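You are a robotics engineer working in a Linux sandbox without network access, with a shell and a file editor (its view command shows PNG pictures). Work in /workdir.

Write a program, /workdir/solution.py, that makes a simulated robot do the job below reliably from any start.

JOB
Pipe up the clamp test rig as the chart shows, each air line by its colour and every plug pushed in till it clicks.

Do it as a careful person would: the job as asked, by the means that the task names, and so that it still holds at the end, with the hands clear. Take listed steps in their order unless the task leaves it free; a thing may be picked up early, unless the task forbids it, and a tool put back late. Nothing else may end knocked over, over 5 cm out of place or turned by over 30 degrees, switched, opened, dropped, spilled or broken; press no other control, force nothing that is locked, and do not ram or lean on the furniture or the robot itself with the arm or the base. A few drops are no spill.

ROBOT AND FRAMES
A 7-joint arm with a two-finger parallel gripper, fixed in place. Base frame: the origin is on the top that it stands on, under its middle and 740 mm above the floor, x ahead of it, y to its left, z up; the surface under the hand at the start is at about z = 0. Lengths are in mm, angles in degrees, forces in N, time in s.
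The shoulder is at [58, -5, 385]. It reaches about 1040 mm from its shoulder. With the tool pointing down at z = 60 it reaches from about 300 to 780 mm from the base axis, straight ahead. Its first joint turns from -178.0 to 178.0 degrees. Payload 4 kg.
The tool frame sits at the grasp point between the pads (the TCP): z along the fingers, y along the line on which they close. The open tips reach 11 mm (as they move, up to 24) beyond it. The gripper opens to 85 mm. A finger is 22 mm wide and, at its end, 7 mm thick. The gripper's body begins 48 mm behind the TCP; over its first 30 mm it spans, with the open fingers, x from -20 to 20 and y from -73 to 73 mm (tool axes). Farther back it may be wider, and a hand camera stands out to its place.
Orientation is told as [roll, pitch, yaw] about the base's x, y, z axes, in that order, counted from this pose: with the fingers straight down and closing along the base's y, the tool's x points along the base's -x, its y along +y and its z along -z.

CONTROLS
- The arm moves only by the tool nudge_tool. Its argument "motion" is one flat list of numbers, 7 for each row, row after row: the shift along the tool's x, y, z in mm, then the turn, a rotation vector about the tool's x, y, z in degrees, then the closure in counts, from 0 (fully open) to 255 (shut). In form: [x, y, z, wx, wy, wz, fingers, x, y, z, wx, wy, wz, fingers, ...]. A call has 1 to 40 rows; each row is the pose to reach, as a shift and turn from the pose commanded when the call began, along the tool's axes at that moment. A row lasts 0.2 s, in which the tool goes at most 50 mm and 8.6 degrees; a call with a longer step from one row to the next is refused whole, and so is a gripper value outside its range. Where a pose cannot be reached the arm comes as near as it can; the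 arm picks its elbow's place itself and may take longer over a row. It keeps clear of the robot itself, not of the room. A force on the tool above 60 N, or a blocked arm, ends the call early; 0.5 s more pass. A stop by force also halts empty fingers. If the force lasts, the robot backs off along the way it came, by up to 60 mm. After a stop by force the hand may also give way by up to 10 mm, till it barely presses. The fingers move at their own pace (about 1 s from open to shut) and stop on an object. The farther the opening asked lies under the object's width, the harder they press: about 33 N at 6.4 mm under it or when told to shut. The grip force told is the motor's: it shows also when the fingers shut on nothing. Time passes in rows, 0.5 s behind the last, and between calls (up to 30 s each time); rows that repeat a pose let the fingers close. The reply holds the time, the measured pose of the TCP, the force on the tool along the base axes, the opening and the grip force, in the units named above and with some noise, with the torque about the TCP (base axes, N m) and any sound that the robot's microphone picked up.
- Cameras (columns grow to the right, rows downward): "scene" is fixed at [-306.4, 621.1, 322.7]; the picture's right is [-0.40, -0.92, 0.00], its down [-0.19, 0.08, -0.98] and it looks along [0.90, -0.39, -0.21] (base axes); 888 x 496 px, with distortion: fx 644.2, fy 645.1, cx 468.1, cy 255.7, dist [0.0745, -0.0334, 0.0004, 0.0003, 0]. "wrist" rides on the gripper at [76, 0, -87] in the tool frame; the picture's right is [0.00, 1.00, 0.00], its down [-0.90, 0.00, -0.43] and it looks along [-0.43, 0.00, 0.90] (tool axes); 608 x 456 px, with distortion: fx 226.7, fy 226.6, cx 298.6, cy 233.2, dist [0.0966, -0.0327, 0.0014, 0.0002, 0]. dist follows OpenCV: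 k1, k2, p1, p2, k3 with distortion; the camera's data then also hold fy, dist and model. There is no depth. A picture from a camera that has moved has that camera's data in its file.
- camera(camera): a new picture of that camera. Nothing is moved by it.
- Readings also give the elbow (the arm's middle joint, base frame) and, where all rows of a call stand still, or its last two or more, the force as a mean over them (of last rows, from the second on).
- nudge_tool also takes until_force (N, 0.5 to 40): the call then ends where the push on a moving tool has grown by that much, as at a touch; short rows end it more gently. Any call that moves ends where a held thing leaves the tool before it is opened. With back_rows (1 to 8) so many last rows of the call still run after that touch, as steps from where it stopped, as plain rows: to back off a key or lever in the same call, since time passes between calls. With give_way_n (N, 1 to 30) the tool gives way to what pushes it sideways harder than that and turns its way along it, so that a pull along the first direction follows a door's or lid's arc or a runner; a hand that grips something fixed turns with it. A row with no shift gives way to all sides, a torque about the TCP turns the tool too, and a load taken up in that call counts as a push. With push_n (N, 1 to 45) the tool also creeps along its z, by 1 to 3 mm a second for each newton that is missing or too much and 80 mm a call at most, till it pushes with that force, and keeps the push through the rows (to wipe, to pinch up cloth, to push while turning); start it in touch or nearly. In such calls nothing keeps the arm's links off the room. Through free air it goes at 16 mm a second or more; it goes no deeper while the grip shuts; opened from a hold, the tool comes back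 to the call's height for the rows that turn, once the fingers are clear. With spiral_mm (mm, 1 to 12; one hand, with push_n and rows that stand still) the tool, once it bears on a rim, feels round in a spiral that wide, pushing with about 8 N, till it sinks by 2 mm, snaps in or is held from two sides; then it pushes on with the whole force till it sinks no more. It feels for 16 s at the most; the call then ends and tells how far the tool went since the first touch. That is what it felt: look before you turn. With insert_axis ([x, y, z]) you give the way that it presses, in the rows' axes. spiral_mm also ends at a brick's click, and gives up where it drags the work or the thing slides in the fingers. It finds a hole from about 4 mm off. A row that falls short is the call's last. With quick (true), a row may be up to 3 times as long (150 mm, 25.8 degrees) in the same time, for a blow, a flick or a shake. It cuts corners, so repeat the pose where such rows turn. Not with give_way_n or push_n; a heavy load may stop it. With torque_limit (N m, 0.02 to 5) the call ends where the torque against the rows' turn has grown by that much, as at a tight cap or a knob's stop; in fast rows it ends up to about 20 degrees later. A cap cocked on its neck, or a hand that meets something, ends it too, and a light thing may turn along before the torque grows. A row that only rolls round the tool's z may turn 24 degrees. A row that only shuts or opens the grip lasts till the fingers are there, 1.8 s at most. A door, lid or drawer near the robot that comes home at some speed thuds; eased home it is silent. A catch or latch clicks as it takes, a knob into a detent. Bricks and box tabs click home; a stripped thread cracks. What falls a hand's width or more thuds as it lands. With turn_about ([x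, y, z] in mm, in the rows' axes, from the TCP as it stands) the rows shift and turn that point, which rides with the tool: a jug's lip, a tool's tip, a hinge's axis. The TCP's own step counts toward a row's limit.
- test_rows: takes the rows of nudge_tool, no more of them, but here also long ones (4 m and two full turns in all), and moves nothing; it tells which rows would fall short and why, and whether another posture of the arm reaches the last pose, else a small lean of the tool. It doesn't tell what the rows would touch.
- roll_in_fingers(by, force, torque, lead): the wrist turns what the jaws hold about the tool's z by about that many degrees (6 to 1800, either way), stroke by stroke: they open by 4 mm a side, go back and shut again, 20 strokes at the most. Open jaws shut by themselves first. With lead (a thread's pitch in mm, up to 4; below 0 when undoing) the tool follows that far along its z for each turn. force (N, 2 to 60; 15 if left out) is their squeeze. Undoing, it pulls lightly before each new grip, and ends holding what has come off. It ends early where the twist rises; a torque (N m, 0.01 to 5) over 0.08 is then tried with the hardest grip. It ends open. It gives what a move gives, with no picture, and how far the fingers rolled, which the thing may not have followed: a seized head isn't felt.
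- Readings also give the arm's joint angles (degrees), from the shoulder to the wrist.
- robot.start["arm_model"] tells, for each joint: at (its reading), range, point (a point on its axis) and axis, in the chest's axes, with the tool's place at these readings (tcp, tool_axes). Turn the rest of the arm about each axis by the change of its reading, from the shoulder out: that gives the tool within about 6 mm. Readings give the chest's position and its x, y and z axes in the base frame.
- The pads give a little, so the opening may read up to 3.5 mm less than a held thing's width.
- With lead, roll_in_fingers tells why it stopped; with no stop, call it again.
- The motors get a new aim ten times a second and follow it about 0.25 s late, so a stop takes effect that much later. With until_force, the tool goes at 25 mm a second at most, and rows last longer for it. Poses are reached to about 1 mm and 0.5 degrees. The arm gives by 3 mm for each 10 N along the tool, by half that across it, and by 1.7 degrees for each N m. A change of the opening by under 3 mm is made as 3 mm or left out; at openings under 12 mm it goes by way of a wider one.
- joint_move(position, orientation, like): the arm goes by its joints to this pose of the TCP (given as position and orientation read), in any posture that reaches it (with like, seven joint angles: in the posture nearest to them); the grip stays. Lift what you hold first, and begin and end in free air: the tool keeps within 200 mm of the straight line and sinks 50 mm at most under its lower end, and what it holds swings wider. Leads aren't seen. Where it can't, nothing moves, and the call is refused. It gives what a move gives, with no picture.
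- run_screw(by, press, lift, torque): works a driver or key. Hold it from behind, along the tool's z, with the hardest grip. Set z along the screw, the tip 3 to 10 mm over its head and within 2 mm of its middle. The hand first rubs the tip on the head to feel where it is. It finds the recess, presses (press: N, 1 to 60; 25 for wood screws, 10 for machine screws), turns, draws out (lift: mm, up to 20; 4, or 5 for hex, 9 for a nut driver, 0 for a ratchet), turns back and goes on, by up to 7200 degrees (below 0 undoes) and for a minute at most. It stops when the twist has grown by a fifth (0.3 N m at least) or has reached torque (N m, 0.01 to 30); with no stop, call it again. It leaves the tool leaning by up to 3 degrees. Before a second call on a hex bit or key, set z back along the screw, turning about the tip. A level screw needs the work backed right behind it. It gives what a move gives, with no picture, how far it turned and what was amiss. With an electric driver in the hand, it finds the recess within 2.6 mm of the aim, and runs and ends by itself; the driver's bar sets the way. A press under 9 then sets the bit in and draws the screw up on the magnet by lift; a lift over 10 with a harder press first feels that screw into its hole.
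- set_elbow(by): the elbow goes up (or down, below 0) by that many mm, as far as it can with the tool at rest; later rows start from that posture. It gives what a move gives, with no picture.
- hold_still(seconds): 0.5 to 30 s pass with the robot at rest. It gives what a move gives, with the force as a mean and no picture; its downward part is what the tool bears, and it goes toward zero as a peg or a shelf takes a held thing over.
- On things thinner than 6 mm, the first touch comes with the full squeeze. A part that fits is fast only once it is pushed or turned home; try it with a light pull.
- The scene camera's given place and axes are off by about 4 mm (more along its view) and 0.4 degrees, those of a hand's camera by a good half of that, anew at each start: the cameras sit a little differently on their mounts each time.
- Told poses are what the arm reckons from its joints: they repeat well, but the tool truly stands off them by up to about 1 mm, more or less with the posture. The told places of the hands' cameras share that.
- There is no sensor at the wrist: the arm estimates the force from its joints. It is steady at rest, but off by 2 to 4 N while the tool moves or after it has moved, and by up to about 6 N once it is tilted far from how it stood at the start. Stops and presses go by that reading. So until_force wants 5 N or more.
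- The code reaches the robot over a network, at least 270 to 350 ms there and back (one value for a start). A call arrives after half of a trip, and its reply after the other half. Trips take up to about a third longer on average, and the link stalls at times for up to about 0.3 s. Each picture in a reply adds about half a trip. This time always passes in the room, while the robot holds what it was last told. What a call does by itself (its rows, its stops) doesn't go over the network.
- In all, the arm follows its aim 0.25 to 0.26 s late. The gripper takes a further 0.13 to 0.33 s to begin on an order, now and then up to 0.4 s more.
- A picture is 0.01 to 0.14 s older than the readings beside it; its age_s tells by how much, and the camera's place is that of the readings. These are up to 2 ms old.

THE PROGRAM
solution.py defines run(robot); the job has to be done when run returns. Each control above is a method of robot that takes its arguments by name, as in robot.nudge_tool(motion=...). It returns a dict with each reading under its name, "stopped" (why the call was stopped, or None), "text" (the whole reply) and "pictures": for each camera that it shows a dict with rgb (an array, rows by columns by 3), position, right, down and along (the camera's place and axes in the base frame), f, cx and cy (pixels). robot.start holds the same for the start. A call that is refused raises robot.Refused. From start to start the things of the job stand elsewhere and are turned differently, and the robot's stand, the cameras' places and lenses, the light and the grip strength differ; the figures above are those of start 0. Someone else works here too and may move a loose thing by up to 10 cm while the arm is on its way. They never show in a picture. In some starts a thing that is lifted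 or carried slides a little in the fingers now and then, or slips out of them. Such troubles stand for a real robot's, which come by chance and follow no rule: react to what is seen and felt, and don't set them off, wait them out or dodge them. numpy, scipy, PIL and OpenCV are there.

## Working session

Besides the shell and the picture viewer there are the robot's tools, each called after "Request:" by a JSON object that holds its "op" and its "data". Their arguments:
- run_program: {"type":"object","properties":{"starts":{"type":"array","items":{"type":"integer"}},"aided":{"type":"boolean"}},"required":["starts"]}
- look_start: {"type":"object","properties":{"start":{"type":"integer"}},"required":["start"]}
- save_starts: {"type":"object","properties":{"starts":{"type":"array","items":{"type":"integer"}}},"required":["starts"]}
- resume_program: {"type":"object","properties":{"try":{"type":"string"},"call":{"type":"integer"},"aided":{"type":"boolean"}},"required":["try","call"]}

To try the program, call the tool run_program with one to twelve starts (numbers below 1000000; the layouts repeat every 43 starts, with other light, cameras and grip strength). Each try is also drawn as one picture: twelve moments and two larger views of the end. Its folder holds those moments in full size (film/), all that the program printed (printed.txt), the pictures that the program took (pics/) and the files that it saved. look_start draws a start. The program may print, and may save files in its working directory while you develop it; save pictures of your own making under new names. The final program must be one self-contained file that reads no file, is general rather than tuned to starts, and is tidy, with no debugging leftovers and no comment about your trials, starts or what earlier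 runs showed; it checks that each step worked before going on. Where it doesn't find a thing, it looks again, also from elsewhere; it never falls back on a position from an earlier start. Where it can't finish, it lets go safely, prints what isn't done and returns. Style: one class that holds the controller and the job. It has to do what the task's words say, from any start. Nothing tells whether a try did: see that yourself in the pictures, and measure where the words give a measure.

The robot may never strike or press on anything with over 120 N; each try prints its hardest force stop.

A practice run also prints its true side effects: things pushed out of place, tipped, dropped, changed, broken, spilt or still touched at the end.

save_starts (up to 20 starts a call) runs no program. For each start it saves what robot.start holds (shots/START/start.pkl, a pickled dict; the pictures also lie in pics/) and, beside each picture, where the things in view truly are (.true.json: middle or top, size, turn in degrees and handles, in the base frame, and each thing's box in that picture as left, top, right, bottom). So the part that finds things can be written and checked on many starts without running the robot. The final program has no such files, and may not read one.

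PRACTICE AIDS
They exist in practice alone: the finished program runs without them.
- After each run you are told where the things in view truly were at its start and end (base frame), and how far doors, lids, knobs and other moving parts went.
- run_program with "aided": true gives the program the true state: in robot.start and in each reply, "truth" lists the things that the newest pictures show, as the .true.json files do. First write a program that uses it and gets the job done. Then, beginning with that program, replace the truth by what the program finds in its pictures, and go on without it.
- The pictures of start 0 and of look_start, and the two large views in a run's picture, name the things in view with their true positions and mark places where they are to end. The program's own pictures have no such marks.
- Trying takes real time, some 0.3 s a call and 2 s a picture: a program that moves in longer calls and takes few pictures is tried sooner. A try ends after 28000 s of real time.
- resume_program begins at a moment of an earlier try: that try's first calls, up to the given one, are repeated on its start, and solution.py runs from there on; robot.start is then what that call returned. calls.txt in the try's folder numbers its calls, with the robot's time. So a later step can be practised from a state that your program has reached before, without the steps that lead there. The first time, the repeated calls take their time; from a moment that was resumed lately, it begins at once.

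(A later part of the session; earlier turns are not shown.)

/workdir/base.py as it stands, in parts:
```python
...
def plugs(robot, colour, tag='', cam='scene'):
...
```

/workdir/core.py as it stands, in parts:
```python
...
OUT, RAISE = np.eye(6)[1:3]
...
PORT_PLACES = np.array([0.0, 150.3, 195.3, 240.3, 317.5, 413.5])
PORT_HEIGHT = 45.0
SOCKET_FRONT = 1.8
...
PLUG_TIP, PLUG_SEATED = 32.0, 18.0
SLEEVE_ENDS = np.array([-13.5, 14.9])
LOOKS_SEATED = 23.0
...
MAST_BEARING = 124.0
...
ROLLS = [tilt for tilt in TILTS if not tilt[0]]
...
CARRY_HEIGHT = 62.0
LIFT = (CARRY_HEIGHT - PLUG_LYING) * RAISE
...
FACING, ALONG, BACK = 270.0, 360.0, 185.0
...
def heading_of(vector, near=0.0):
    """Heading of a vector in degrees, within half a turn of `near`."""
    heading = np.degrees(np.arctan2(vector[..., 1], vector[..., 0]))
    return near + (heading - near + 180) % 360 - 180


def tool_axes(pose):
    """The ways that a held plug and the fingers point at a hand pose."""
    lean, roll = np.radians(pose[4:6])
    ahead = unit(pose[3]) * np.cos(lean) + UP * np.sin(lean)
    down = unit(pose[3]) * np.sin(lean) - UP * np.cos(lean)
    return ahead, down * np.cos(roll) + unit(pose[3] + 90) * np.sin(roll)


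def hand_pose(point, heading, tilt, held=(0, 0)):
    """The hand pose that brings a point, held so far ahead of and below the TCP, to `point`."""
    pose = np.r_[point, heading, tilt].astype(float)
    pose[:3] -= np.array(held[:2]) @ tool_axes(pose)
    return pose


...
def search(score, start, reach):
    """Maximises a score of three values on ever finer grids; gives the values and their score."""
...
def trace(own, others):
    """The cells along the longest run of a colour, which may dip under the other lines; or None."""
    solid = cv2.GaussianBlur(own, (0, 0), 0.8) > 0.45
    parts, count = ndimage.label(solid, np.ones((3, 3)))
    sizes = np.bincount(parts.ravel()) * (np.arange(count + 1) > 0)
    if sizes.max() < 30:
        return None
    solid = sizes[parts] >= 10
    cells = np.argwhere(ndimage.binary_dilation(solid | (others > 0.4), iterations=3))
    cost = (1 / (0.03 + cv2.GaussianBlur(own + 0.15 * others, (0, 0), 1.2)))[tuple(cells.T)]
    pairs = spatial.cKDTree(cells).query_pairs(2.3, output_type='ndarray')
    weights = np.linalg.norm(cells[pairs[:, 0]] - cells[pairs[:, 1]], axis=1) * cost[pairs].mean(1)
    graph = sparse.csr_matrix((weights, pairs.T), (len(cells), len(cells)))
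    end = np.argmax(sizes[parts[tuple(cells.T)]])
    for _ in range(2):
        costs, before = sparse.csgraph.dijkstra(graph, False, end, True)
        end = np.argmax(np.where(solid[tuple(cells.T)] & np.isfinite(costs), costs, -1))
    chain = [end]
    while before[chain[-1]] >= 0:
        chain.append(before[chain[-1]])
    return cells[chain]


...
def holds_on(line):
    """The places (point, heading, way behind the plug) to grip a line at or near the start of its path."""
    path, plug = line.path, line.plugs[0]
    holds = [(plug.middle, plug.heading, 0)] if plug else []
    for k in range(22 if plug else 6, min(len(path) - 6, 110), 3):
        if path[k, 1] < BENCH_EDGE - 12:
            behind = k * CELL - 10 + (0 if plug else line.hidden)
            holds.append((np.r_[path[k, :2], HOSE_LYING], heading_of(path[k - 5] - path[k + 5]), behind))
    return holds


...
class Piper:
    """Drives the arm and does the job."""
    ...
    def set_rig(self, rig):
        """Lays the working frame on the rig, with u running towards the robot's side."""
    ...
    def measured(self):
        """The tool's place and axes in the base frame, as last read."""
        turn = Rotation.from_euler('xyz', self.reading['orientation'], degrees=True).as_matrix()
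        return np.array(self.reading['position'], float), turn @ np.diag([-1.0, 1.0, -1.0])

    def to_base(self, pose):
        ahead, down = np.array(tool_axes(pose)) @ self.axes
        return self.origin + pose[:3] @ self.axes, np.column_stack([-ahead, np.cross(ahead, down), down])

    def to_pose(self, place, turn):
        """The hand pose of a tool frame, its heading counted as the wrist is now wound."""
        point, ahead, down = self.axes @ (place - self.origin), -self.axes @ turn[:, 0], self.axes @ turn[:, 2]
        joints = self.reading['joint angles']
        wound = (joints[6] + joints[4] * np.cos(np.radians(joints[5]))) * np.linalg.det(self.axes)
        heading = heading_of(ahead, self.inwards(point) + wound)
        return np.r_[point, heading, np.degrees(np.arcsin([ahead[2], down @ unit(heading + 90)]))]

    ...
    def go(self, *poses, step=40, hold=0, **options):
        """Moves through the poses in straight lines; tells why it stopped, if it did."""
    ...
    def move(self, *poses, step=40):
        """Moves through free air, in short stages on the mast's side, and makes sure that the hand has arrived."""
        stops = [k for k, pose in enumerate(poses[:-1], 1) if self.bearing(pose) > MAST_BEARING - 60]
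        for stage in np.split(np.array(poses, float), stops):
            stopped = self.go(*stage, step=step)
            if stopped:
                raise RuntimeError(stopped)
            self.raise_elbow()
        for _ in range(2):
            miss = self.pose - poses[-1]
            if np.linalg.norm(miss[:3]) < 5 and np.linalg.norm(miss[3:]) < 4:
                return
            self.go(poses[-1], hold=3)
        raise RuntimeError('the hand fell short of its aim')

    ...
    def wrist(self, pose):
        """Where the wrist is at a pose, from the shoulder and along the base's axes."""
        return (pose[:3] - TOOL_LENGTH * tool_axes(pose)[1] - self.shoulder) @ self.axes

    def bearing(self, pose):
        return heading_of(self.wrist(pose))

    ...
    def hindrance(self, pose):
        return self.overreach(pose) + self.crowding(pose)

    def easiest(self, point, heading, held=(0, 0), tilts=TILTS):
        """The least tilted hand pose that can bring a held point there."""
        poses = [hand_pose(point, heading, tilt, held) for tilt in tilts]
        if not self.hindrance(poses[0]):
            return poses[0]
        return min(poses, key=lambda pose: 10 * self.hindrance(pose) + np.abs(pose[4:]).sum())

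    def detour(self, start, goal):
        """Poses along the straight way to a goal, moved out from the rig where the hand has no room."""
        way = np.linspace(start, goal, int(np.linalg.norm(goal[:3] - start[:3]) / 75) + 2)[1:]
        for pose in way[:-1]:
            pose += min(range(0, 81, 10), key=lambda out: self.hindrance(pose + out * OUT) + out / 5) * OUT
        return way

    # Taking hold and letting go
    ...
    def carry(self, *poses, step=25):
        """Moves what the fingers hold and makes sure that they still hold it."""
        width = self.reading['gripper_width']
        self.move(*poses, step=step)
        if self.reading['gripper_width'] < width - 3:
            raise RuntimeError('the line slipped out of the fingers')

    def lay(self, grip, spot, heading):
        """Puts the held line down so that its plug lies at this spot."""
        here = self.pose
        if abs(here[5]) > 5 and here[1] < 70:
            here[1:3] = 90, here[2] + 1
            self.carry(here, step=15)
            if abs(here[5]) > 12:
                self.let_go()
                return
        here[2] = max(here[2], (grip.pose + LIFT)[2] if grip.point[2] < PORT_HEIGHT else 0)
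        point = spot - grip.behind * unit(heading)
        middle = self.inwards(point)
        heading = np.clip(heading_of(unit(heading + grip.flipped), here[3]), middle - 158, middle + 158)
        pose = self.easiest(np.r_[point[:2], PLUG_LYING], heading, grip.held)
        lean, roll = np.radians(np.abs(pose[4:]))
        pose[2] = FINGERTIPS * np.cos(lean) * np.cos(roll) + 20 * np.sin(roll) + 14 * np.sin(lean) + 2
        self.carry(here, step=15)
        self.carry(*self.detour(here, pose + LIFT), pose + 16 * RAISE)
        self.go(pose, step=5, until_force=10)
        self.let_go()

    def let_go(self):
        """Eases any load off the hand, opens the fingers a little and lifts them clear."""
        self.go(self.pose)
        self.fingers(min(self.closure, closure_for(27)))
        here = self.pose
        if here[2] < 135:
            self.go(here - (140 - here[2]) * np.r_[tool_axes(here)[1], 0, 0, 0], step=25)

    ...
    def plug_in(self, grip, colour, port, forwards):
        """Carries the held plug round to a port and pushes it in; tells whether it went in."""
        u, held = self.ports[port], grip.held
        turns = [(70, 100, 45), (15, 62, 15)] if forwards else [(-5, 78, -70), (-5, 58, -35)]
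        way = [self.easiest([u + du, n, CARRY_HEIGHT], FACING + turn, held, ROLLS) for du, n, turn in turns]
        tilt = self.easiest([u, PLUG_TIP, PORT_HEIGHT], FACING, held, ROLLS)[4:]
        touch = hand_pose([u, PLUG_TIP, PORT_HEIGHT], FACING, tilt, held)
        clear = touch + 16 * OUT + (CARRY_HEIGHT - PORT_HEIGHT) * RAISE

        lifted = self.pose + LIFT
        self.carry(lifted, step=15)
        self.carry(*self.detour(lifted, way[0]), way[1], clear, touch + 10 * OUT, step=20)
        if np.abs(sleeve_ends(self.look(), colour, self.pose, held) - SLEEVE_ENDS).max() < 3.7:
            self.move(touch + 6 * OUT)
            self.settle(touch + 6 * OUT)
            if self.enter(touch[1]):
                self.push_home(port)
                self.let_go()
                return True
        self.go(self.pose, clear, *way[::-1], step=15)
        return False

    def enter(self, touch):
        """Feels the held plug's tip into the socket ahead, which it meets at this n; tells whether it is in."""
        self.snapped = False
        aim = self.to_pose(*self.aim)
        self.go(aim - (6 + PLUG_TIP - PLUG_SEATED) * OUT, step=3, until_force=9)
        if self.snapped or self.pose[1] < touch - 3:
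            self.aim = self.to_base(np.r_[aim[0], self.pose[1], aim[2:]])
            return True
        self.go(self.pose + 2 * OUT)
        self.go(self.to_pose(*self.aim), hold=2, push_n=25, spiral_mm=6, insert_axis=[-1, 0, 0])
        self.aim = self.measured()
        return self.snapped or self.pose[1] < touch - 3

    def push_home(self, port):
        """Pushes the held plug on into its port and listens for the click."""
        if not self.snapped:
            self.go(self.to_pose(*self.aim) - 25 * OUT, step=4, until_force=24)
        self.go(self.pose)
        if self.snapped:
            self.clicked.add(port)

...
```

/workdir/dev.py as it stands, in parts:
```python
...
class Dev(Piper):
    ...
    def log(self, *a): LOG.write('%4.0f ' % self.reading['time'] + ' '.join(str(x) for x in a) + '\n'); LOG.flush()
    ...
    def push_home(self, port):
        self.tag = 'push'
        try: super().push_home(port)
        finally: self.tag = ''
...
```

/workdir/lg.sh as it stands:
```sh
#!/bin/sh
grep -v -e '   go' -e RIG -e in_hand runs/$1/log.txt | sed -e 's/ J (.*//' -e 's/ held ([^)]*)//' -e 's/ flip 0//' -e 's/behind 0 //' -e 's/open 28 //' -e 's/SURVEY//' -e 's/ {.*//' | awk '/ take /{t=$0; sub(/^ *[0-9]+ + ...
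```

```bash
cd /workdir && grep -e RIG -e PIPING runs/013_start57/log.txt | cut -c1-400; awk '$1>=360 && $1<=560' runs/013_start57/log.txt | cut -c1-200; grep -e RIG -e PIPING runs/011_start14/log.txt | cut -c1-400; tail -22 runs/011_start14/log.txt | cut -c1-200
```

```text
  33 RIG {'fix': [-2.2227562551565945, 2.564578863960913, -0.7082408676753911, 0.07181241097374014, 0.06343396437871308, -0.15322171261475404], 'O': [518.1331665670937, -237.60942759702317, 0.0], 'A': [[-0.705390998513646, 0.7088184106073442, 0.0], [0.7088184106073441, 0.7053909985136461, 0.0], [0.0, 0.0, 1.0]], 'bench': [0.14310073852539062, -0.01941823959350586]}
  33 PIPING {'blue': [0, 1], 'red': [2, 4], 'yellow': [3, 5]} shoulder (492 -157 385)
 370  take yellow 1 (519 217 25 369 0 0) behind 0 open 28 flip 0 square held (0.0 16.4) w 17.7 J (58 52 13 120 -51 14 -54)
 384    go ELBOW (-49 97 -82 134 82 74 -39) -> (-40 70 -56 134 72 37 -28) dt 2.5 dpose (-0.1 0.1 0.4 0.0 0.0 0.0) 
 384   in_hand (-2.8 -3.9) true (-1.2 0.3 0.0) tilt 91 dh -1 w 17.7
 390  PLUG yellow 5 False NOCLICK
 390  lay (539 156) 352
 394    go ELBOW (5 83 -80 132 83 85 -136) -> (19 54 -45 132 73 43 -125) dt 2.7 dpose (-0.1 0.1 0.2 0.0 0.0 0.0) 
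 398    go ELBOW (28 55 -34 129 88 27 -174) -> (46 49 -9 130 71 7 -161) dt 2.1 dpose (0.1 0.2 0.0 0.0 0.0 0.1) 
 411    go ELBOW (-54 38 -93 111 40 76 -7) -> (-41 15 -55 111 14 62 25) dt 2.5 dpose (0.4 0.3 0.0 -0.4 0.3 -0.1) 
 411 SURVEY#11 b (-27 6 269) (138 6 270) | r<y (187 6 271) (321 5 272) | y (237 6 270) (537 158 354) {0: 20.75, 1: 20.5, 2: 20.25, 4: 19.75, 3: 21.0}
 424  take yellow 1 (538 158 25 353 0 0) behind 0 open 28 flip 0 square held (0.0 16.5) w 17.7 J (53 51 0 130 25 -0 -117)
 436    go ELBOW (-49 97 -82 134 82 74 -39) -> (-40 70 -56 134 72 38 -27) dt 2.5 dpose (-0.5 0.4 -0.3 -0.2 0.3 -0.1) 
 436   in_hand (-3.0 -1.9) true (-1.4 -0.9 0.3) tilt 103 dh -18 w 17.1
 442    go ELBOW (-40 70 -56 135 72 38 -27) -> (-13 51 -14 136 -21 13 68) dt 4.6 dpose (0.1 -0.1 0.5 -0.0 0.1 0.0) 
 445    go (406.0 17.1 59.8 270.0 0.0 24.0) {'until_force': 9} -> (406.3 31.3 59.8 270.4 0.7 24.0) F (1 2 -3) w 17.1  stopped in row 5: the force on the tool changed by as much as was aske
 446    go (406.3 33.3 59.8 270.4 0.7 24.0)  -> (406.7 33.2 59.8 270.4 0.7 24.0) F (0 0 -3) w 17.1  
 463    go (406.3 33.3 59.8 270.4 0.7 24.0) {'push_n': 25} -> (412.0 27.9 59.0 270.4 0.2 25.1) F (-1 9 3) w 15.7  
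 466    go (412.0 2.9 59.0 270.4 0.2 25.1) {'until_force': 24} -> (412.2 15.5 58.8 270.1 0.2 24.9) F (-2 -0 -2) w 15.1  stopped in row 7: the force on the tool changed by as much as was aske
 467    go (412.2 15.5 58.8 270.1 0.2 24.9)  -> (412.4 15.3 58.9 270.1 0.5 25.2) F (-1 -1 -1) w 15.1  
 471  PLUG yellow 5 True NOCLICK
 474 SURVEY#12 b (-26 6 269) (139 6 270) | r<y (188 6 271) (322 6 271) | y (237 6 269) (511 83 325) {0: 20.5, 1: 20.5, 2: 20.25, 4: 20.0, 3: 20.75}
 485  take yellow 1 (508 84 26 324 12 0) behind 0 open 28 flip 0 ROUGH held (0.0 18.9) w 17.7 J (28 54 -12 136 -15 -1 -30)
 485  lay (539 156) 352
 491    go (538.9 155.6 25.8 352.0 0.0 0.0) {'until_force': 10} -> (539.1 156.4 30.5 352.3 0.4 -0.4) F (-1 -1 3) w 17.7  stopped in row 4: the force on the tool changed by as much as was aske
 500 SURVEY#13 b (-27 6 268) (138 6 270) | r<y (187 6 270) (321 6 270) | y (237 7 271) (535 157 352) {0: 20.5, 1: 20.5, 2: 20.0, 4: 20.0, 3: 21.0}
 512  take yellow 1 (537 157 25 352 0 0) behind 0 open 28 flip 0 square held (0.0 16.4) w 17.7 J (52 51 -2 131 -32 -2 -58)
 520    MOVE FAILED (407 42 60 270 0 24) -> (464 88 77 305 -0 2) (35 42 -2 145 0 -8 -27) the hand fell short of its aim
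 520  TROUBLE the hand fell short of its aim
 530 SURVEY#14 b (-27 6 269) (138 6 270) | r<y (187 6 271) (321 5 271) | y (236 6 269) (518 133 339) {0: 20.5, 1: 20.75, 2: 20.25, 4: 20.0, 3: 20.75}
 540  take yellow 1 (519 132 25 339 0 0) behind 0 open 28 flip 0 square held (0.0 16.9) w 17.7 J (47 52 -3 135 -18 -7 -55)
 547    MOVE FAILED (407 42 60 270 0 24) -> (463 88 79 304 0 2) (34 42 -2 145 6 -7 -30) the hand fell short of its aim
 547  TROUBLE the hand fell short of its aim
 558 SURVEY#15 b (-27 6 269) (138 6 270) | r<y (187 6 271) (321 6 271) | y (237 6 270) (518 134 340) {0: 20.75, 1: 20.75, 2: 20.5, 4: 20.0, 3: 20.25}
  30 RIG {'fix': [1.0096813692060134, -3.319765255944051, 0.16073755826835365, 0.16723528433445425, -0.21934472393308876, 0.14368493043969846], 'O': [519.7179469954804, -237.63793451821866, 0.0], 'A': [[-0.706165026164441, 0.7080472836062394, 0.0], [0.7080472836062395, 0.7061650261644409, 0.0], [0.0, 0.0, 1.0]], 'bench': [0.13724946975708008, 0.04255962371826172]}
  30 PIPING {'blue': [0, 1], 'red': [2, 4], 'yellow': [3, 5]} shoulder (493 -158 385)
 713  PLUG yellow 3 True NOCLICK
 716 SURVEY#37 b (-28 6 269) (137 5 270) | r<y (187 5 271) (321 5 271) | y (238 15 267) (532 168 353) {0: 20.75, 1: 20.0, 2: 20.25, 4: 20.0, 3: 28.75}
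 727    go (240.3 2.2 62.0 270.0 0.0 0.0) {'until_force': 24} -> (240.6 17.7 63.7 269.3 -2.5 -0.0) F (-0 -1 1) w 17.5 snap stopped in row 7: the force on the tool changed by as much as was aske
 728    go (240.6 17.7 63.7 269.3 -2.5 -0.0)  -> (240.6 17.7 63.7 269.3 -2.5 -0.0) F (-0 -1 1) w 17.5  
 732  AGAIN 3 True
 735 SURVEY#38 b (-28 6 270) (137 5 270) | r<y (187 5 270) (321 5 271) | y (237 5 270) (530 169 355) {0: 20.75, 1: 20.25, 2: 20.0, 4: 20.0, 3: 20.25}
 747  take yellow 1 (532 170 25 355 0 0) behind 0 open 28 flip 0 square held (0.0 16.3) w 17.5 J (51 51 -1 128 42 1 -134)
 756   in_hand (-2.7 -3.8) true (-0.7 0.0 0.7) tilt 90 dh 0 w 17.5
 760  PLUG yellow 5 False NOCLICK
 760  lay (539 155) 348
 774 SURVEY#39 b (-28 6 270) (138 5 270) | r<y (187 5 271) (321 5 271) | y (237 6 270) (536 157 353) {0: 20.75, 1: 20.0, 2: 20.75, 4: 19.75, 3: 20.5}
 786  take yellow 1 (538 157 25 353 0 0) behind 0 open 28 flip 0 square held (0.0 16.4) w 17.5 J (60 51 9 130 81 -7 -172)
 795   in_hand (-0.9 -3.0) true (0.1 0.2 -0.8) tilt 90 dh -0 w 17.5
 799    go (406.8 18.0 60.0 270.0 0.0 24.0) {'until_force': 9} -> (406.4 23.3 60.2 270.1 0.1 24.1) F (2 2 0) w 17.5  stopped in row 7: the force on the tool changed by as much as was aske
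 801    go (406.8 -1.7 60.0 270.0 0.0 24.0) {'until_force': 24} -> (406.6 17.9 60.4 270.3 -0.2 24.1) F (1 2 2) w 17.5 snap stopped in row 7: the force on the tool changed by as much as was aske
 802    go (406.6 17.9 60.4 270.3 -0.2 24.1)  -> (406.8 18.1 60.2 269.9 0.2 23.9) F (1 1 3) w 17.5  
 806  PLUG yellow 5 True CLICK
 808 SURVEY#40 b (-28 6 269) (137 5 270) | r<y (187 5 271) (321 5 271) | y (237 5 271) (426 5 270) {0: 21.0, 1: 20.25, 2: 20.5, 4: 20.0, 3: 20.5, 5: 20.25}
 808 END 6 mast 144 None
 808 TRUE blue [('(0.3 10.5 45.0)', -90, 90), ('(150.9 11.1 45.0)', 92, 89)]
 808 TRUE red [('(195.4 10.3 45.0)', -91, 91), ('(317.0 10.1 45.0)', 89, 91)]
 808 TRUE yellow [('(240.7 10.2 45.0)', -92, 91), ('(413.2 10.0 45.0)', 89, 91)]
```

```bash
cd /workdir && ./lg.sh 013_start56; ./lg.sh 013_start60 | head -30
```

```text
  30 PIPING
  33 #0 b<r (-71 57 183) (281 17 349) | r (95 23 200) (444 82 358) | y (78 123 187) (463 169 7)
        take red 1 (444 83 25 359 0 0) square w 17.6 -> lay (565 76) 360
  60 #1 b<r (-70 57 182) (282 18 351) | r (216 14 196) (567 77 1) | y (78 123 188) (462 169 7)
        TROUBLE there is no way to take hold of the red line  66 #2 b<r (-71 57 182) (282 18 350) | r (216 14 196) (566 77 1) | y (78 123 187) (462 169 7)
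        TROUBLE there is no way to take hold of the red line  71 #3 b<r (-70 57 181) (282 18 349) | r (216 14 196) (566 77 1) | y (78 123 188) (462 169 7)
        TROUBLE there is no way to take hold of the red line  76 #4 b<r (-70 56 183) (282 17 350) | r (216 14 196) (567 77 1) | y (78 123 187) (461 168 7)
        TROUBLE there is no way to take hold of the red line  81 #5 b<r (-70 57 182) (282 18 350) | r (216 14 196) (566 77 1) | y (78 123 187) (462 169 7)
        TROUBLE there is no way to take hold of the red line  86 #6 b<r (-70 57 182) (282 18 350) | r (216 14 195) (567 77 1) | y (78 123 188) (462 169 7)
        TROUBLE there is no way to take hold of the red line  92 #7 b<r (-70 57 182) (282 18 350) | r (216 14 196) (566 77 1) | y (78 123 187) (462 169 7)
        TROUBLE there is no way to take hold of the red line  97 #8 b<r (-71 56 182) (282 17 350) | r (216 14 196) (566 76 1) | y (78 123 187) (461 168 7)
        TROUBLE there is no way to take hold of the red line 102 #9 b<r (-70 57 182) (282 17 350) | r (216 14 197) (566 77 1) | y (78 123 187) (462 168 7)
        TROUBLE there is no way to take hold of the red line 108 #10 b<r (-70 57 182) (282 18 350) | r (216 14 197) (566 77 1) | y (79 123 188) (462 169 7)
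        TROUBLE there is no way to take hold of the red line 113 #11 b<r (-70 57 182) (282 17 350) | r (216 14 195) (566 77 1) | y (78 123 187) (461 169 7)
        TROUBLE there is no way to take hold of the red line 118 #12 b<r (-71 57 182) (282 17 349) | r (216 14 195) (566 77 1) | y (78 123 188) (461 168 7)
        TROUBLE there is no way to take hold of the red line 124 #13 b<r (-70 57 182) (282 18 349) | r (216 15 196) (566 77 1) | y (79 123 188) (462 169 8)
        TROUBLE there is no way to take hold of the red line 129 #14 b<r (-70 57 181) (282 17 349) | r (216 14 195) (566 77 1) | y (78 123 187) (463 169 7)
        take blue 0 (-68 55 26 182 12 0) ROUGH w 17.6 -> lay (-47 75) 185
 157 #15 b<r (-52 80 180) (295 14 345) | r (226 17 191) (577 81 9) | y (78 123 188) (462 169 7)
        take blue 0 (-49 79 26 179 12 0) ROUGH w 17.6 -> lay (-34 75) 185
 184 #16 b<r (-40 79 181) (308 14 343) | r (238 18 191) (589 83 9) | y (78 123 187) (462 168 7)
        take blue 0 (-41 78 25 180 0 0) square w 17.3 208  PLUG blue 0 False NOCLICK
 -> lay (-46 75) 185
 221 #17 b<r (-46 78 189) (305 50 347) | r (234 50 194) (587 81 359) | y (78 123 187) (461 168 7)
        take blue 0 (-47 76 25 188 0 0) square w 17.6 253  PLUG blue 0 True CLICK
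 256 #18 b<r (-27 5 267) (282 68 332) | r (210 84 185) (567 83 357) | y (79 126 181) (462 169 7)
        take blue 1 (182 103 25 342 0 0) behind 110 open 15 ROUGH w 5.2 -> lay (267 177) 358
 283 #19 b (-27 5 267) (259 195 7) | r (189 131 177) (544 87 350) | y (78 123 188) (462 168 6)
        take blue 1 (258 196 25 366 0 0) square w 17.3 314  PLUG blue 1 True CLICK
 317 #20 b (-27 6 268) (138 5 270) | r (190 131 176) (544 87 349) | y<b (78 123 188) (462 169 5)
        take yellow 1 (462 170 25 366 0 0) square w 17.6 -> lay (647 212) 360
 346 #21 b (-27 6 268) (138 6 270) | r (243 136 165) (595 80 356) | y (263 171 190) (647 210 1)
        take yellow 0 (262 170 25 191 0 0) square w 17.3 -> lay (256 212) 185
 372 #22 b (-27 6 268) (138 6 270) | r (243 136 165) (595 80 356) | y (256 212 185) (641 210 359)
        take red 0 (241 136 25 164 0 0) square w 17.6 401  PLUG red 2 True CLICK
 404 #23 b (-27 6 268) (138 6 270) | r (188 6 269) (463 160 355) | y (256 212 185) (642 210 359)
        take red 1 (462 161 25 355 0 0) square w 17.6 433  PLUG red 4 True NOCLICK
 437 #24 b (-26 6 268) (138 6 269) | r (188 6 269) (322 9 270) | y (256 212 185) (641 210 358)
 452  AGAIN 4 False
 -> lay (467 143) 352
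 467 #25 b (-27 6 268) (138 6 269) | r (188 6 269) (463 149 353) | y (256 212 185) (642 209 358)
        take red 1 (462 151 25 353 0 0) square w 17.3 497  PLUG red 4 True CLICK
 500 #26 b (-27 5 268) (138 5 270) | r (187 5 270) (322 4 270) | y (256 212 185) (641 210 359)
 513    MOVE FAILED (255 212 47 185 0 0) -> (257 211 42 185 -1 1) (-11 63 -30 86 40 44 94) the hand fell short of its aim
 513  TROUBLE the hand fell short of its aim
 521 #27 b (-27 5 268) (138 6 269) | r (187 6 270) (322 6 271) | y (256 212 185) (642 210 359)
        take yellow 0 (283 214 25 187 0 0) behind 27 open 15 ROUGH w 4.9 -> lay (251 205) 185
 546 #28 b (-27 5 268) (138 5 270) | r (187 5 271) (321 6 270) | y (251 205 183) (637 212 1)
        take yellow 0 (250 205 25 183 0 0) square w 17.6 578  PLUG yellow 3 True CLICK
 581 #29 b (-27 6 268) (138 6 269) | r<y (187 6 270) (321 6 270) | y (237 6 268) (518 219 9)
        take yellow 1 (518 220 25 369 0 0) square w 17.6 612  PLUG yellow 5 True CLICK
 616 #30 b (-27 6 268) (138 5 270) | r<y (187 6 269) (322 5 271) | y (237 6 269) (427 6 270)
 616 END 6 mast 191 None
 616 TRUE blue [('(-1.4 10.2 45.0)', -91, 90), ('(148.5 10.6 45.0)', 91, 89)]
 616 TRUE red [('(193.8 10.7 45.0)', -90, 90), ('(315.4 11.1 45.0)', 88, 91)]
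 616 TRUE yellow [('(239.0 10.9 45.0)', -89, 89), ('(411.5 11.3 45.0)', 92, 89)]
  29 PIPING
  32 #0 b<r (92 75 182) (451 97 3) | r (-126 68 186) (227 57 344) | y<b<r (15 59 193) (393 138 8)
  39  TROUBLE the red line does not lie as it seemed
  48 #1 b<r (93 76 182) (450 97 4) | r (-126 68 186) (227 57 344) | y<b<r (15 59 193) (393 138 8)
        take red 1 (40 84 25 365 0 0) behind 196 open 15 ROUGH w 5.2 -> lay (572 212) 360
  82 #2 b (93 78 181) (450 104 9) | r (210 190 189) (566 212 359) | y<b (15 58 193) (393 138 8)
        take red 0 (209 190 25 189 0 0) square w 17.6 -> lay (205 212) 185
 107 #3 b (93 79 180) (450 104 9) | r (204 213 186) (561 213 355) | y<b<r (15 58 194) (394 138 8)
        take blue 1 (451 104 25 369 0 0) square w 17.6 -> lay (619 76) 360
 136 #4 b (269 136 159) (617 78 360) | r (204 213 186) (561 213 355) | y<b<r (15 58 193) (393 138 8)
        take blue 0 (361 95 25 164 0 0) behind 103 open 15 ROUGH w 4.8 -> lay (254 76) 185
 162 #5 b (257 79 189) (613 78 354) | r (204 213 186) (561 213 355) | y (15 58 194) (393 138 8)
        take yellow 1 (394 139 25 369 0 0) square w 17.6 -> lay (442 120) 360
 189 #6 b (256 79 189) (612 78 354) | r (204 213 186) (561 213 355) | y (59 71 192) (440 121 359)
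        take yellow 0 (58 70 25 191 0 0) square w 17.6 -> lay (49 120) 185
 224 #7 b (257 79 189) (612 78 354) | r (204 213 186) (561 213 355) | y (50 120 185) (436 121 356)
        take yellow 0 (49 120 25 184 0 0) square w 17.6 264  PLUG yellow 0 True CLICK
 272 #8 b (256 79 189) (612 78 354) | r (204 213 186) (561 213 355) | y (-27 6 268) (302 159 353)
        take yellow 1 (303 158 25 352 0 0) square w 17.6 305  PLUG yellow 2 True CLICK
 310 #9 b (257 79 189) (613 78 354) | r (204 213 186) (561 213 356) | y (-27 6 268) (163 6 270)
        take red 0 (204 213 25 186 0 0) square w 17.6 346  PLUG red 1 True CLICK
 356    MOVE FAILED (280 90 335 270 0 0) -> (279 83 335 270 0 -0) (62 23 3 90 -1 66 -60) the hand fell short of its aim
 359 #10 b (257 79 189) (613 78 354) | r (78 5 271) (343 219 11) | y<r (-27 6 269) (163 6 268)
        take red 1 (342 220 25 370 0 0) square w 17.6 393  PLUG red 3 True CLICK
 398 #11 b (256 80 189) (612 78 354) | r (78 5 272) (211 5 267) | y<r (-28 6 268) (163 6 270)
        take blue 0 (257 79 25 188 0 0) square w 17.6 429  PLUG blue 4 True CLICK
 433 #12 b (261 6 268) (535 151 350) | r (78 5 272) (212 5 267) | y<r (-27 5 268) (163 5 269)
        take blue 1 (535 151 25 350 0 0) square w 17.6 465  PLUG blue 5 True CLICK
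 468 #13 b (261 6 269) (425 6 270) | r (78 4 272) (212 5 267) | y<r (-27 5 269) (162 5 268)
 468 END 6 mast 135 None
```

```bash
cd /workdir && python - <<'E'
import glob,re
rows=[]
for f in sorted(glob.glob('runs/01[0-9]_*/log.txt')):
    L=open(f).read().split('\n')
    for i,l in enumerate(L):
        m=re.search(r'in_hand \((\S+) (\S+)\) true \((\S+) (\S+) (\S+)\) tilt (\S+) dh (\S+) w (\S+)',l)
        if m:
            nxt=next((x for x in L[i:] if 'PLUG' in x or 'TROUBLE' in x),'')
            seg=L[i:L.index(nxt,i)] if nxt else []
            rows.append((f[5:-8],*[float(v) for v in m.groups()],nxt.split('PLUG')[-1].strip(),any('push_n' in x for x in seg)))
print(len(rows))
for r in rows:
    if max(abs(r[1]),abs(r[2]))>2.2 or abs(r[6]-90)>3 or abs(r[3])>2.5 or r[-1]: print(*r)
import numpy as np
for c in ('blue','red','yellow'):
    a=np.array([(r[1]-r[3],r[2]-r[3]) for r in rows if c in r[9] and abs(r[6]-90)<3]); print(c,len(a),a.mean(0).round(1),a.std(0).round(1),a.min(0).round(1),a.max(0).round(1))
print('noclick',sum('True NOCLICK' in r[9] for r in rows),'click',sum('True CLICK' in r[9] for r in rows))
E
awk '$1>=425 && $1<=455' runs/013_start56/log.txt | cut -c1-170
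```

```text
106
011_start1 -1.7 -3.5 -0.6 1.4 0.9 90.0 -0.0 17.7 blue 0 True CLICK False
011_start1 -1.9 -2.8 -1.6 0.5 0.1 90.0 0.0 17.7 red 2 True CLICK False
011_start1 0.1 0.5 0.0 -0.9 -0.3 91.0 -5.0 16.8 red 4 True NOCLICK True
011_start1 0.8 -0.5 -1.4 -1.2 -0.6 80.0 17.0 17.7 yellow 3 True NOCLICK True
011_start1 0.3 -1.2 -1.4 -1.1 0.3 80.0 17.0 17.7 yellow 3 True NOCLICK True
011_start1 -0.2 -1.8 -1.8 -1.7 -0.7 80.0 17.0 17.1 yellow 3 True NOCLICK True
011_start1 -1.4 -2.8 -0.0 0.2 -0.8 90.0 -1.0 17.7 yellow 3 True CLICK False
011_start13 2.3 2.5 2.8 -0.0 -1.1 90.0 0.0 17.6 red 2 True CLICK True
011_start13 2.1 1.0 -0.1 -1.7 -0.9 80.0 16.0 17.2 yellow 3 False NOCLICK True
011_start13 3.3 2.8 0.5 -1.4 -1.1 79.0 17.0 17.6 yellow 3 True NOCLICK True
011_start13 2.1 1.0 0.3 -1.6 -0.7 80.0 16.0 17.6 yellow 3 True NOCLICK True
011_start13 0.6 -0.2 -1.2 -1.7 -1.2 81.0 16.0 17.6 yellow 3 True NOCLICK True
011_start14 -2.4 -2.0 -0.4 0.4 0.1 90.0 -1.0 17.5 red 2 True CLICK False
011_start14 -0.7 -0.5 -1.7 -2.0 -0.4 83.0 12.0 17.5 yellow 3 True NOCLICK False
011_start14 -2.7 -3.8 -0.7 0.0 0.7 90.0 0.0 17.5 yellow 5 False NOCLICK False
011_start14 -0.9 -3.0 0.1 0.2 -0.8 90.0 -0.0 17.5 yellow 5 True CLICK False
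011_start17 0.3 0.0 -0.5 -1.0 -0.6 94.0 6.0 17.7 yellow 0 True CLICK True
011_start17 -3.2 -5.0 -0.8 3.0 0.7 112.0 2.0 17.7 red 1 False NOCLICK False
011_start17 0.6 -0.8 0.6 0.6 -0.4 90.0 0.0 17.7 blue 4 True CLICK True
011_start5 0.6 -0.2 -1.8 -1.9 -0.1 79.0 18.0 17.6 yellow 3 True NOCLICK True
011_start5 1.1 0.2 -1.0 -1.5 -0.9 80.0 16.0 17.6 yellow 3 True NOCLICK True
011_start5 1.3 0.5 -0.9 -2.0 -0.3 80.0 16.0 17.1 yellow 3 True NOCLICK True
011_start5 2.3 1.8 0.2 -1.1 -0.8 80.0 16.0 17.1 yellow 3 False NOCLICK True
011_start9 1.3 -0.5 -1.5 -0.9 0.7 80.0 16.0 17.6 yellow 3 True NOCLICK True
011_start9 0.3 -1.0 -2.4 -1.3 0.0 80.0 16.0 17.6 yellow 3 True NOCLICK True
011_start9 0.6 -0.5 -2.5 -2.2 0.4 81.0 15.0 17.6 yellow 3 True NOCLICK True
011_start9 0.3 -1.5 -2.2 -1.6 0.0 80.0 17.0 17.2 yellow 3 True NOCLICK True
013_start48 -4.0 -3.9 -1.3 1.2 -0.4 106.0 -22.0 17.5 red 2 False NOCLICK False
013_start48 0.2 1.8 0.1 -1.7 -0.2 95.0 -4.0 16.4 red 2 True CLICK True
013_start48 0.8 1.3 0.8 -0.8 0.6 92.0 -2.0 16.4 yellow 3 True CLICK True
013_start52 -3.0 -3.2 -3.1 1.0 -0.8 90.0 1.0 17.6 yellow 5 True CLICK False
013_start56 4.0 0.3 2.9 1.5 0.5 90.0 -1.0 17.6 blue 0 False NOCLICK False
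013_start56 -0.8 -2.7 -1.1 1.3 0.3 90.0 0.0 17.6 blue 1 True CLICK False
013_start56 3.0 0.8 2.2 0.6 -0.1 90.0 0.0 17.6 red 2 True CLICK False
013_start56 -0.5 -2.4 -1.4 0.8 0.1 90.0 1.0 17.6 yellow 5 True CLICK False
013_start57 -2.8 -3.9 -1.2 0.3 0.0 91.0 -1.0 17.7 yellow 5 False NOCLICK False
013_start57 -3.0 -1.9 -1.4 -0.9 0.3 103.0 -18.0 17.1 yellow 5 True NOCLICK True
013_start60 0.8 -2.7 -0.7 1.0 0.3 90.0 0.0 17.6 yellow 0 True CLICK False
013_start60 -2.2 -2.9 -1.6 0.5 0.3 90.0 -0.0 17.6 red 3 True CLICK False
013_start67 -2.5 -2.4 -1.1 0.7 -0.4 91.0 -1.0 17.5 red 2 True CLICK False
blue 30 [-0.3 -1.1] [0.7 0.8] [-1.8 -2.9] [1.1 0.5]
red 28 [-0.3 -0.5] [0.8 0.9] [-2.  -2.6] [1.1 1. ]
yellow 27 [-0.3 -1.1] [0.9 1.1] [-2.  -3.1] [1.5 0.9]
noclick 22 click 77
 426    go (317.5 18.0 62.4 270.0 0.0 0.0) {'until_force': 9} -> (316.1 23.7 63.2 269.8 -0.5 -0.1) F (-3 0 -2) w 17.6  stopped in row 7: the force on the tool changed by 
 428    go (317.5 -1.3 62.4 270.0 0.0 0.0) {'until_force': 24} -> (316.4 21.2 63.8 269.2 -1.9 -0.4) F (-0 -0 -2) w 17.6  stopped in row 7: the force on the tool changed b
 429    go (316.4 21.2 63.8 269.2 -1.9 -0.4)  -> (316.4 21.2 63.8 269.2 -1.9 -0.4) F (-0 -1 -2) w 17.6  
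 433  PLUG red 4 True NOCLICK
 437    go ELBOW (-26 24 -34 95 14 66 33) -> (-19 22 -24 95 10 65 38) dt 1.5 dpose (-0.1 -0.0 -0.1 0.0 0.1 0.1) 
 437 SURVEY#24 b (-26 6 268) (138 6 269) | r (188 6 269) (322 9 270) | y (256 212 185) (641 210 358) {0: 20.25, 1: 20.25, 2: 20.5, 4: 23.0}
 448    go (317.5 -3.5 62.0 270.0 0.0 0.0) {'until_force': 24} -> (316.5 19.0 62.5 269.3 -1.5 -0.5) F (-1 -2 1) w 17.6  stopped in row 6: the force on the tool changed by
 450    go (316.5 19.0 62.5 269.3 -1.5 -0.5)  -> (316.5 19.0 62.5 269.3 -1.4 -0.5) F (-1 -2 1) w 17.6  
 452  AGAIN 4 False
 452  lay (467 143) 352
```

```bash
cd /workdir && cp core.py core_v2.py && python - <<'E'
s=open('core.py').read()
def rep(a,b):
    global s
    assert s.count(a)==1,(s.count(a),a)
    s=s.replace(a,b)
rep("SLEEVE_ENDS = np.array([-13.5, 14.9])","SLEEVE_ENDS = np.array([-13.8, 14.0])")
rep("- SLEEVE_ENDS).max() < 3.7:","- SLEEVE_ENDS).max() < 3.6:")
rep("""        aim = self.to_pose(*self.aim)
        self.go(aim - (6 + PLUG_TIP - PLUG_SEATED) * OUT, step=3, until_force=9)
        if self.snapped or self.pose[1] < touch - 3:
            self.aim = self.to_base(np.r_[aim[0], self.pose[1], aim[2:]])
            return True
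""","""        self.go(self.to_pose(*self.aim) - (6 + PLUG_TIP - PLUG_SEATED) * OUT, step=3, until_force=9)
        if self.snapped or self.pose[1] < touch - 3:
            return True
""")
rep("""    def push_home(self, port):""","""    def push_home(self, port, force):""")
rep("step=4, until_force=24)","step=4, until_force=force)")
rep("""                self.push_home(port)
                self.let_go()""","""                self.push_home(port, 24)
                self.let_go()""")
rep("""        self.push_home(port)
        if self.sitting""","""        self.push_home(port, 32)
        if self.sitting""")
rep("""        \"\"\"Moves through free air, in short stages on the mast's side, and makes sure that the hand has arrived.\"\"\"
        stops = [k for k, pose in enumerate(poses[:-1], 1) if self.bearing(pose) > MAST_BEARING - 60]
""","""        \"\"\"Moves through free air, in short stages near the mast or the base, and checks that the hand has arrived.\"\"\"
        stops = [k for k, pose in enumerate(poses[:-1], 1)
                 if self.bearing(pose) > MAST_BEARING - 60 or np.linalg.norm(self.wrist(pose)) < 310]
""")
rep("""        for _ in range(2):
            miss = self.pose - poses[-1]
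            if np.linalg.norm(miss[:3]) < 5 and np.linalg.norm(miss[3:]) < 4:
                return
            self.go(poses[-1], hold=3)
""","""        for _ in range(3):
            miss = self.pose - poses[-1]
            if np.linalg.norm(miss[:3]) < 5 and np.linalg.norm(miss[3:]) < 4:
                return
            if np.linalg.norm(miss[:3]) > 30:
                break
            self.go(poses[-1], hold=3)
            self.aim = self.measured()
""")
rep("""    def detour(self, start, goal):
        \"\"\"Poses along the straight way to a goal, moved out from the rig where the hand has no room.\"\"\"
        way = np.linspace(start, goal, int(np.linalg.norm(goal[:3] - start[:3]) / 75) + 2)[1:]
        for pose in way[:-1]:
            pose += min(range(0, 81, 10), key=lambda out: self.hindrance(pose + out * OUT) + out / 5) * OUT
        return way
""","""    def detour(self, *poses):
        \"\"\"The way on from the first pose through the others, moved out from the rig where the arm has no room.\"\"\"
        way = []
        for start, goal in zip(poses, poses[1:]):
            count = int(np.linalg.norm(self.wrist(goal) - self.wrist(start)) / 70) + 2
            for pose in np.linspace(start, goal, count)[1:-1]:
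                way.append(min((pose + out * OUT for out in range(0, 81, 10)),
                               key=lambda moved: self.hindrance(moved) + moved[1] / 5))
            way.append(goal)
        return way
""")
rep("""        here = self.pose
        if here[2] < 135:
            self.go(here - (140 - here[2]) * np.r_[tool_axes(here)[1], 0, 0, 0], step=25)
""","""        here = self.pose
        if here[2] < 135:
            here[1] += np.clip(PLUG_SEATED + 4 - here[1], 0, 8)
            self.go(here, here - (140 - here[2]) * np.r_[tool_axes(here)[1], 0, 0, 0], step=25)
""")
rep("""        way = [self.easiest([u + du, n, CARRY_HEIGHT], FACING + turn, held, ROLLS) for du, n, turn in turns]
""","""        bends = [self.easiest([u + du, n, CARRY_HEIGHT], FACING + turn, held, ROLLS) for du, n, turn in turns]
""")
rep("""        clear = touch + 16 * OUT + (CARRY_HEIGHT - PORT_HEIGHT) * RAISE

        lifted = self.pose + LIFT
        self.carry(lifted, step=15)
        self.carry(*self.detour(lifted, way[0]), way[1], clear, touch + 10 * OUT, step=20)
""","""        way = self.detour(*bends, touch + 16 * OUT + (CARRY_HEIGHT - PORT_HEIGHT) * RAISE)

        lifted = self.pose + LIFT
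        self.carry(lifted, step=15)
        self.carry(*self.detour(lifted, bends[0]), *way, touch + 10 * OUT, step=20)
""")
rep("""        self.go(self.pose, clear, *way[::-1], step=15)
""","""        self.go(self.pose)
        self.move(*way[::-1], bends[0], step=15)
""")
rep("min(len(path) - 6, 110), 3)","len(path) - (22 if line.plugs[1] else 6), 3)")
open('core.py','w').write(s)
d=open('dev.py').read()
d=d.replace("def push_home(self, port):","def push_home(self, port, force):").replace("super().push_home(port)","super().push_home(port, force)")
open('dev.py','w').write(d)
E
cat > t5.py <<'E'
import numpy as np, ast, sys
from core import *
class R: start={'position':[500,0,300],'orientation':[0,0,0],'joint angles':[0]*7}
l=[x for x in open(sys.argv[1]) if ' RIG ' in x][0]; d=ast.literal_eval(l.split('RIG ')[1])
p=Piper(R); O,A=np.array(d['O']),np.array(d['A']); mid=O+A[0]*PORT_PLACES[-1]/2+A[1]*SOCKET_FRONT
p.set_rig(np.r_[mid[:2],heading_of(A[1])+90])
held=(0,16.5)
for port,fw in ((5,1),(4,1),(3,0)):
    u=p.ports[port]
    turns = [(70, 100, 45), (15, 62, 15)] if fw else [(-5, 78, -70), (-5, 58, -35)]
    bends = [p.easiest([u + du, n, CARRY_HEIGHT], FACING + turn, held, ROLLS) for du, n, turn in turns]
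    tilt = p.easiest([u, PLUG_TIP, PORT_HEIGHT], FACING, held, ROLLS)[4:]
    touch = hand_pose([u, PLUG_TIP, PORT_HEIGHT], FACING, tilt, held)
    way = p.detour(*bends, touch + 16 * OUT + (CARRY_HEIGHT - PORT_HEIGHT) * RAISE)
    print(port)
    for q in [*(p.detour(np.array([538,158,79,353,0,0.]),bends[0]) if port==5 else [bends[0]]),*way,touch]: print(q.round(), np.linalg.norm(p.wrist(q)).round(), round(p.hindrance(q)), round(float(p.bearing(q))))
E
python t5.py runs/013_start57/log.txt
```

```text
5
[486. 102.  78. 315.   0. -10.] 299.0 0 51
[470. 112.  78. 308.   0.  -2.] 274.0 1 42
[454. 131.  78. 300.   0.   7.] 278.0 0 30
[438. 121.  77. 292.   0.  16.] 279.0 0 17
[422.  60.  77. 285.   0.  24.] 267.0 8 -1
[407.  48.  77. 270.   0.  24.] 295.0 0 -1
[407.  32.  60. 270.   0.  24.] 286.0 0 -3
4
[388. 100.  78. 315.   0.   0.] 277.0 0 23
[359.  81.  78. 300.   0.   5.] 273.0 2 10
[330.  61.  78. 285.   0.  10.] 296.0 0 -1
[315.  48.  78. 270.   0.  10.] 309.0 0 -4
[315.  32.  61. 270.   0.  10.] 299.0 0 -6
3
[235.  78.  78. 200.   0.   0.] 348.0 0 -3
[235.  58.  78. 235.   0.   0.] 335.0 0 -5
[240.  48.  78. 270.   0.   0.] 324.0 0 -6
[240.  32.  62. 270.   0.   0.] 315.0 0 -8
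```

```bash
cd /workdir && cat core.py dev.py > solution.py && python -c "import ast;ast.parse(open('solution.py').read())"
```

```text
(no output)
```

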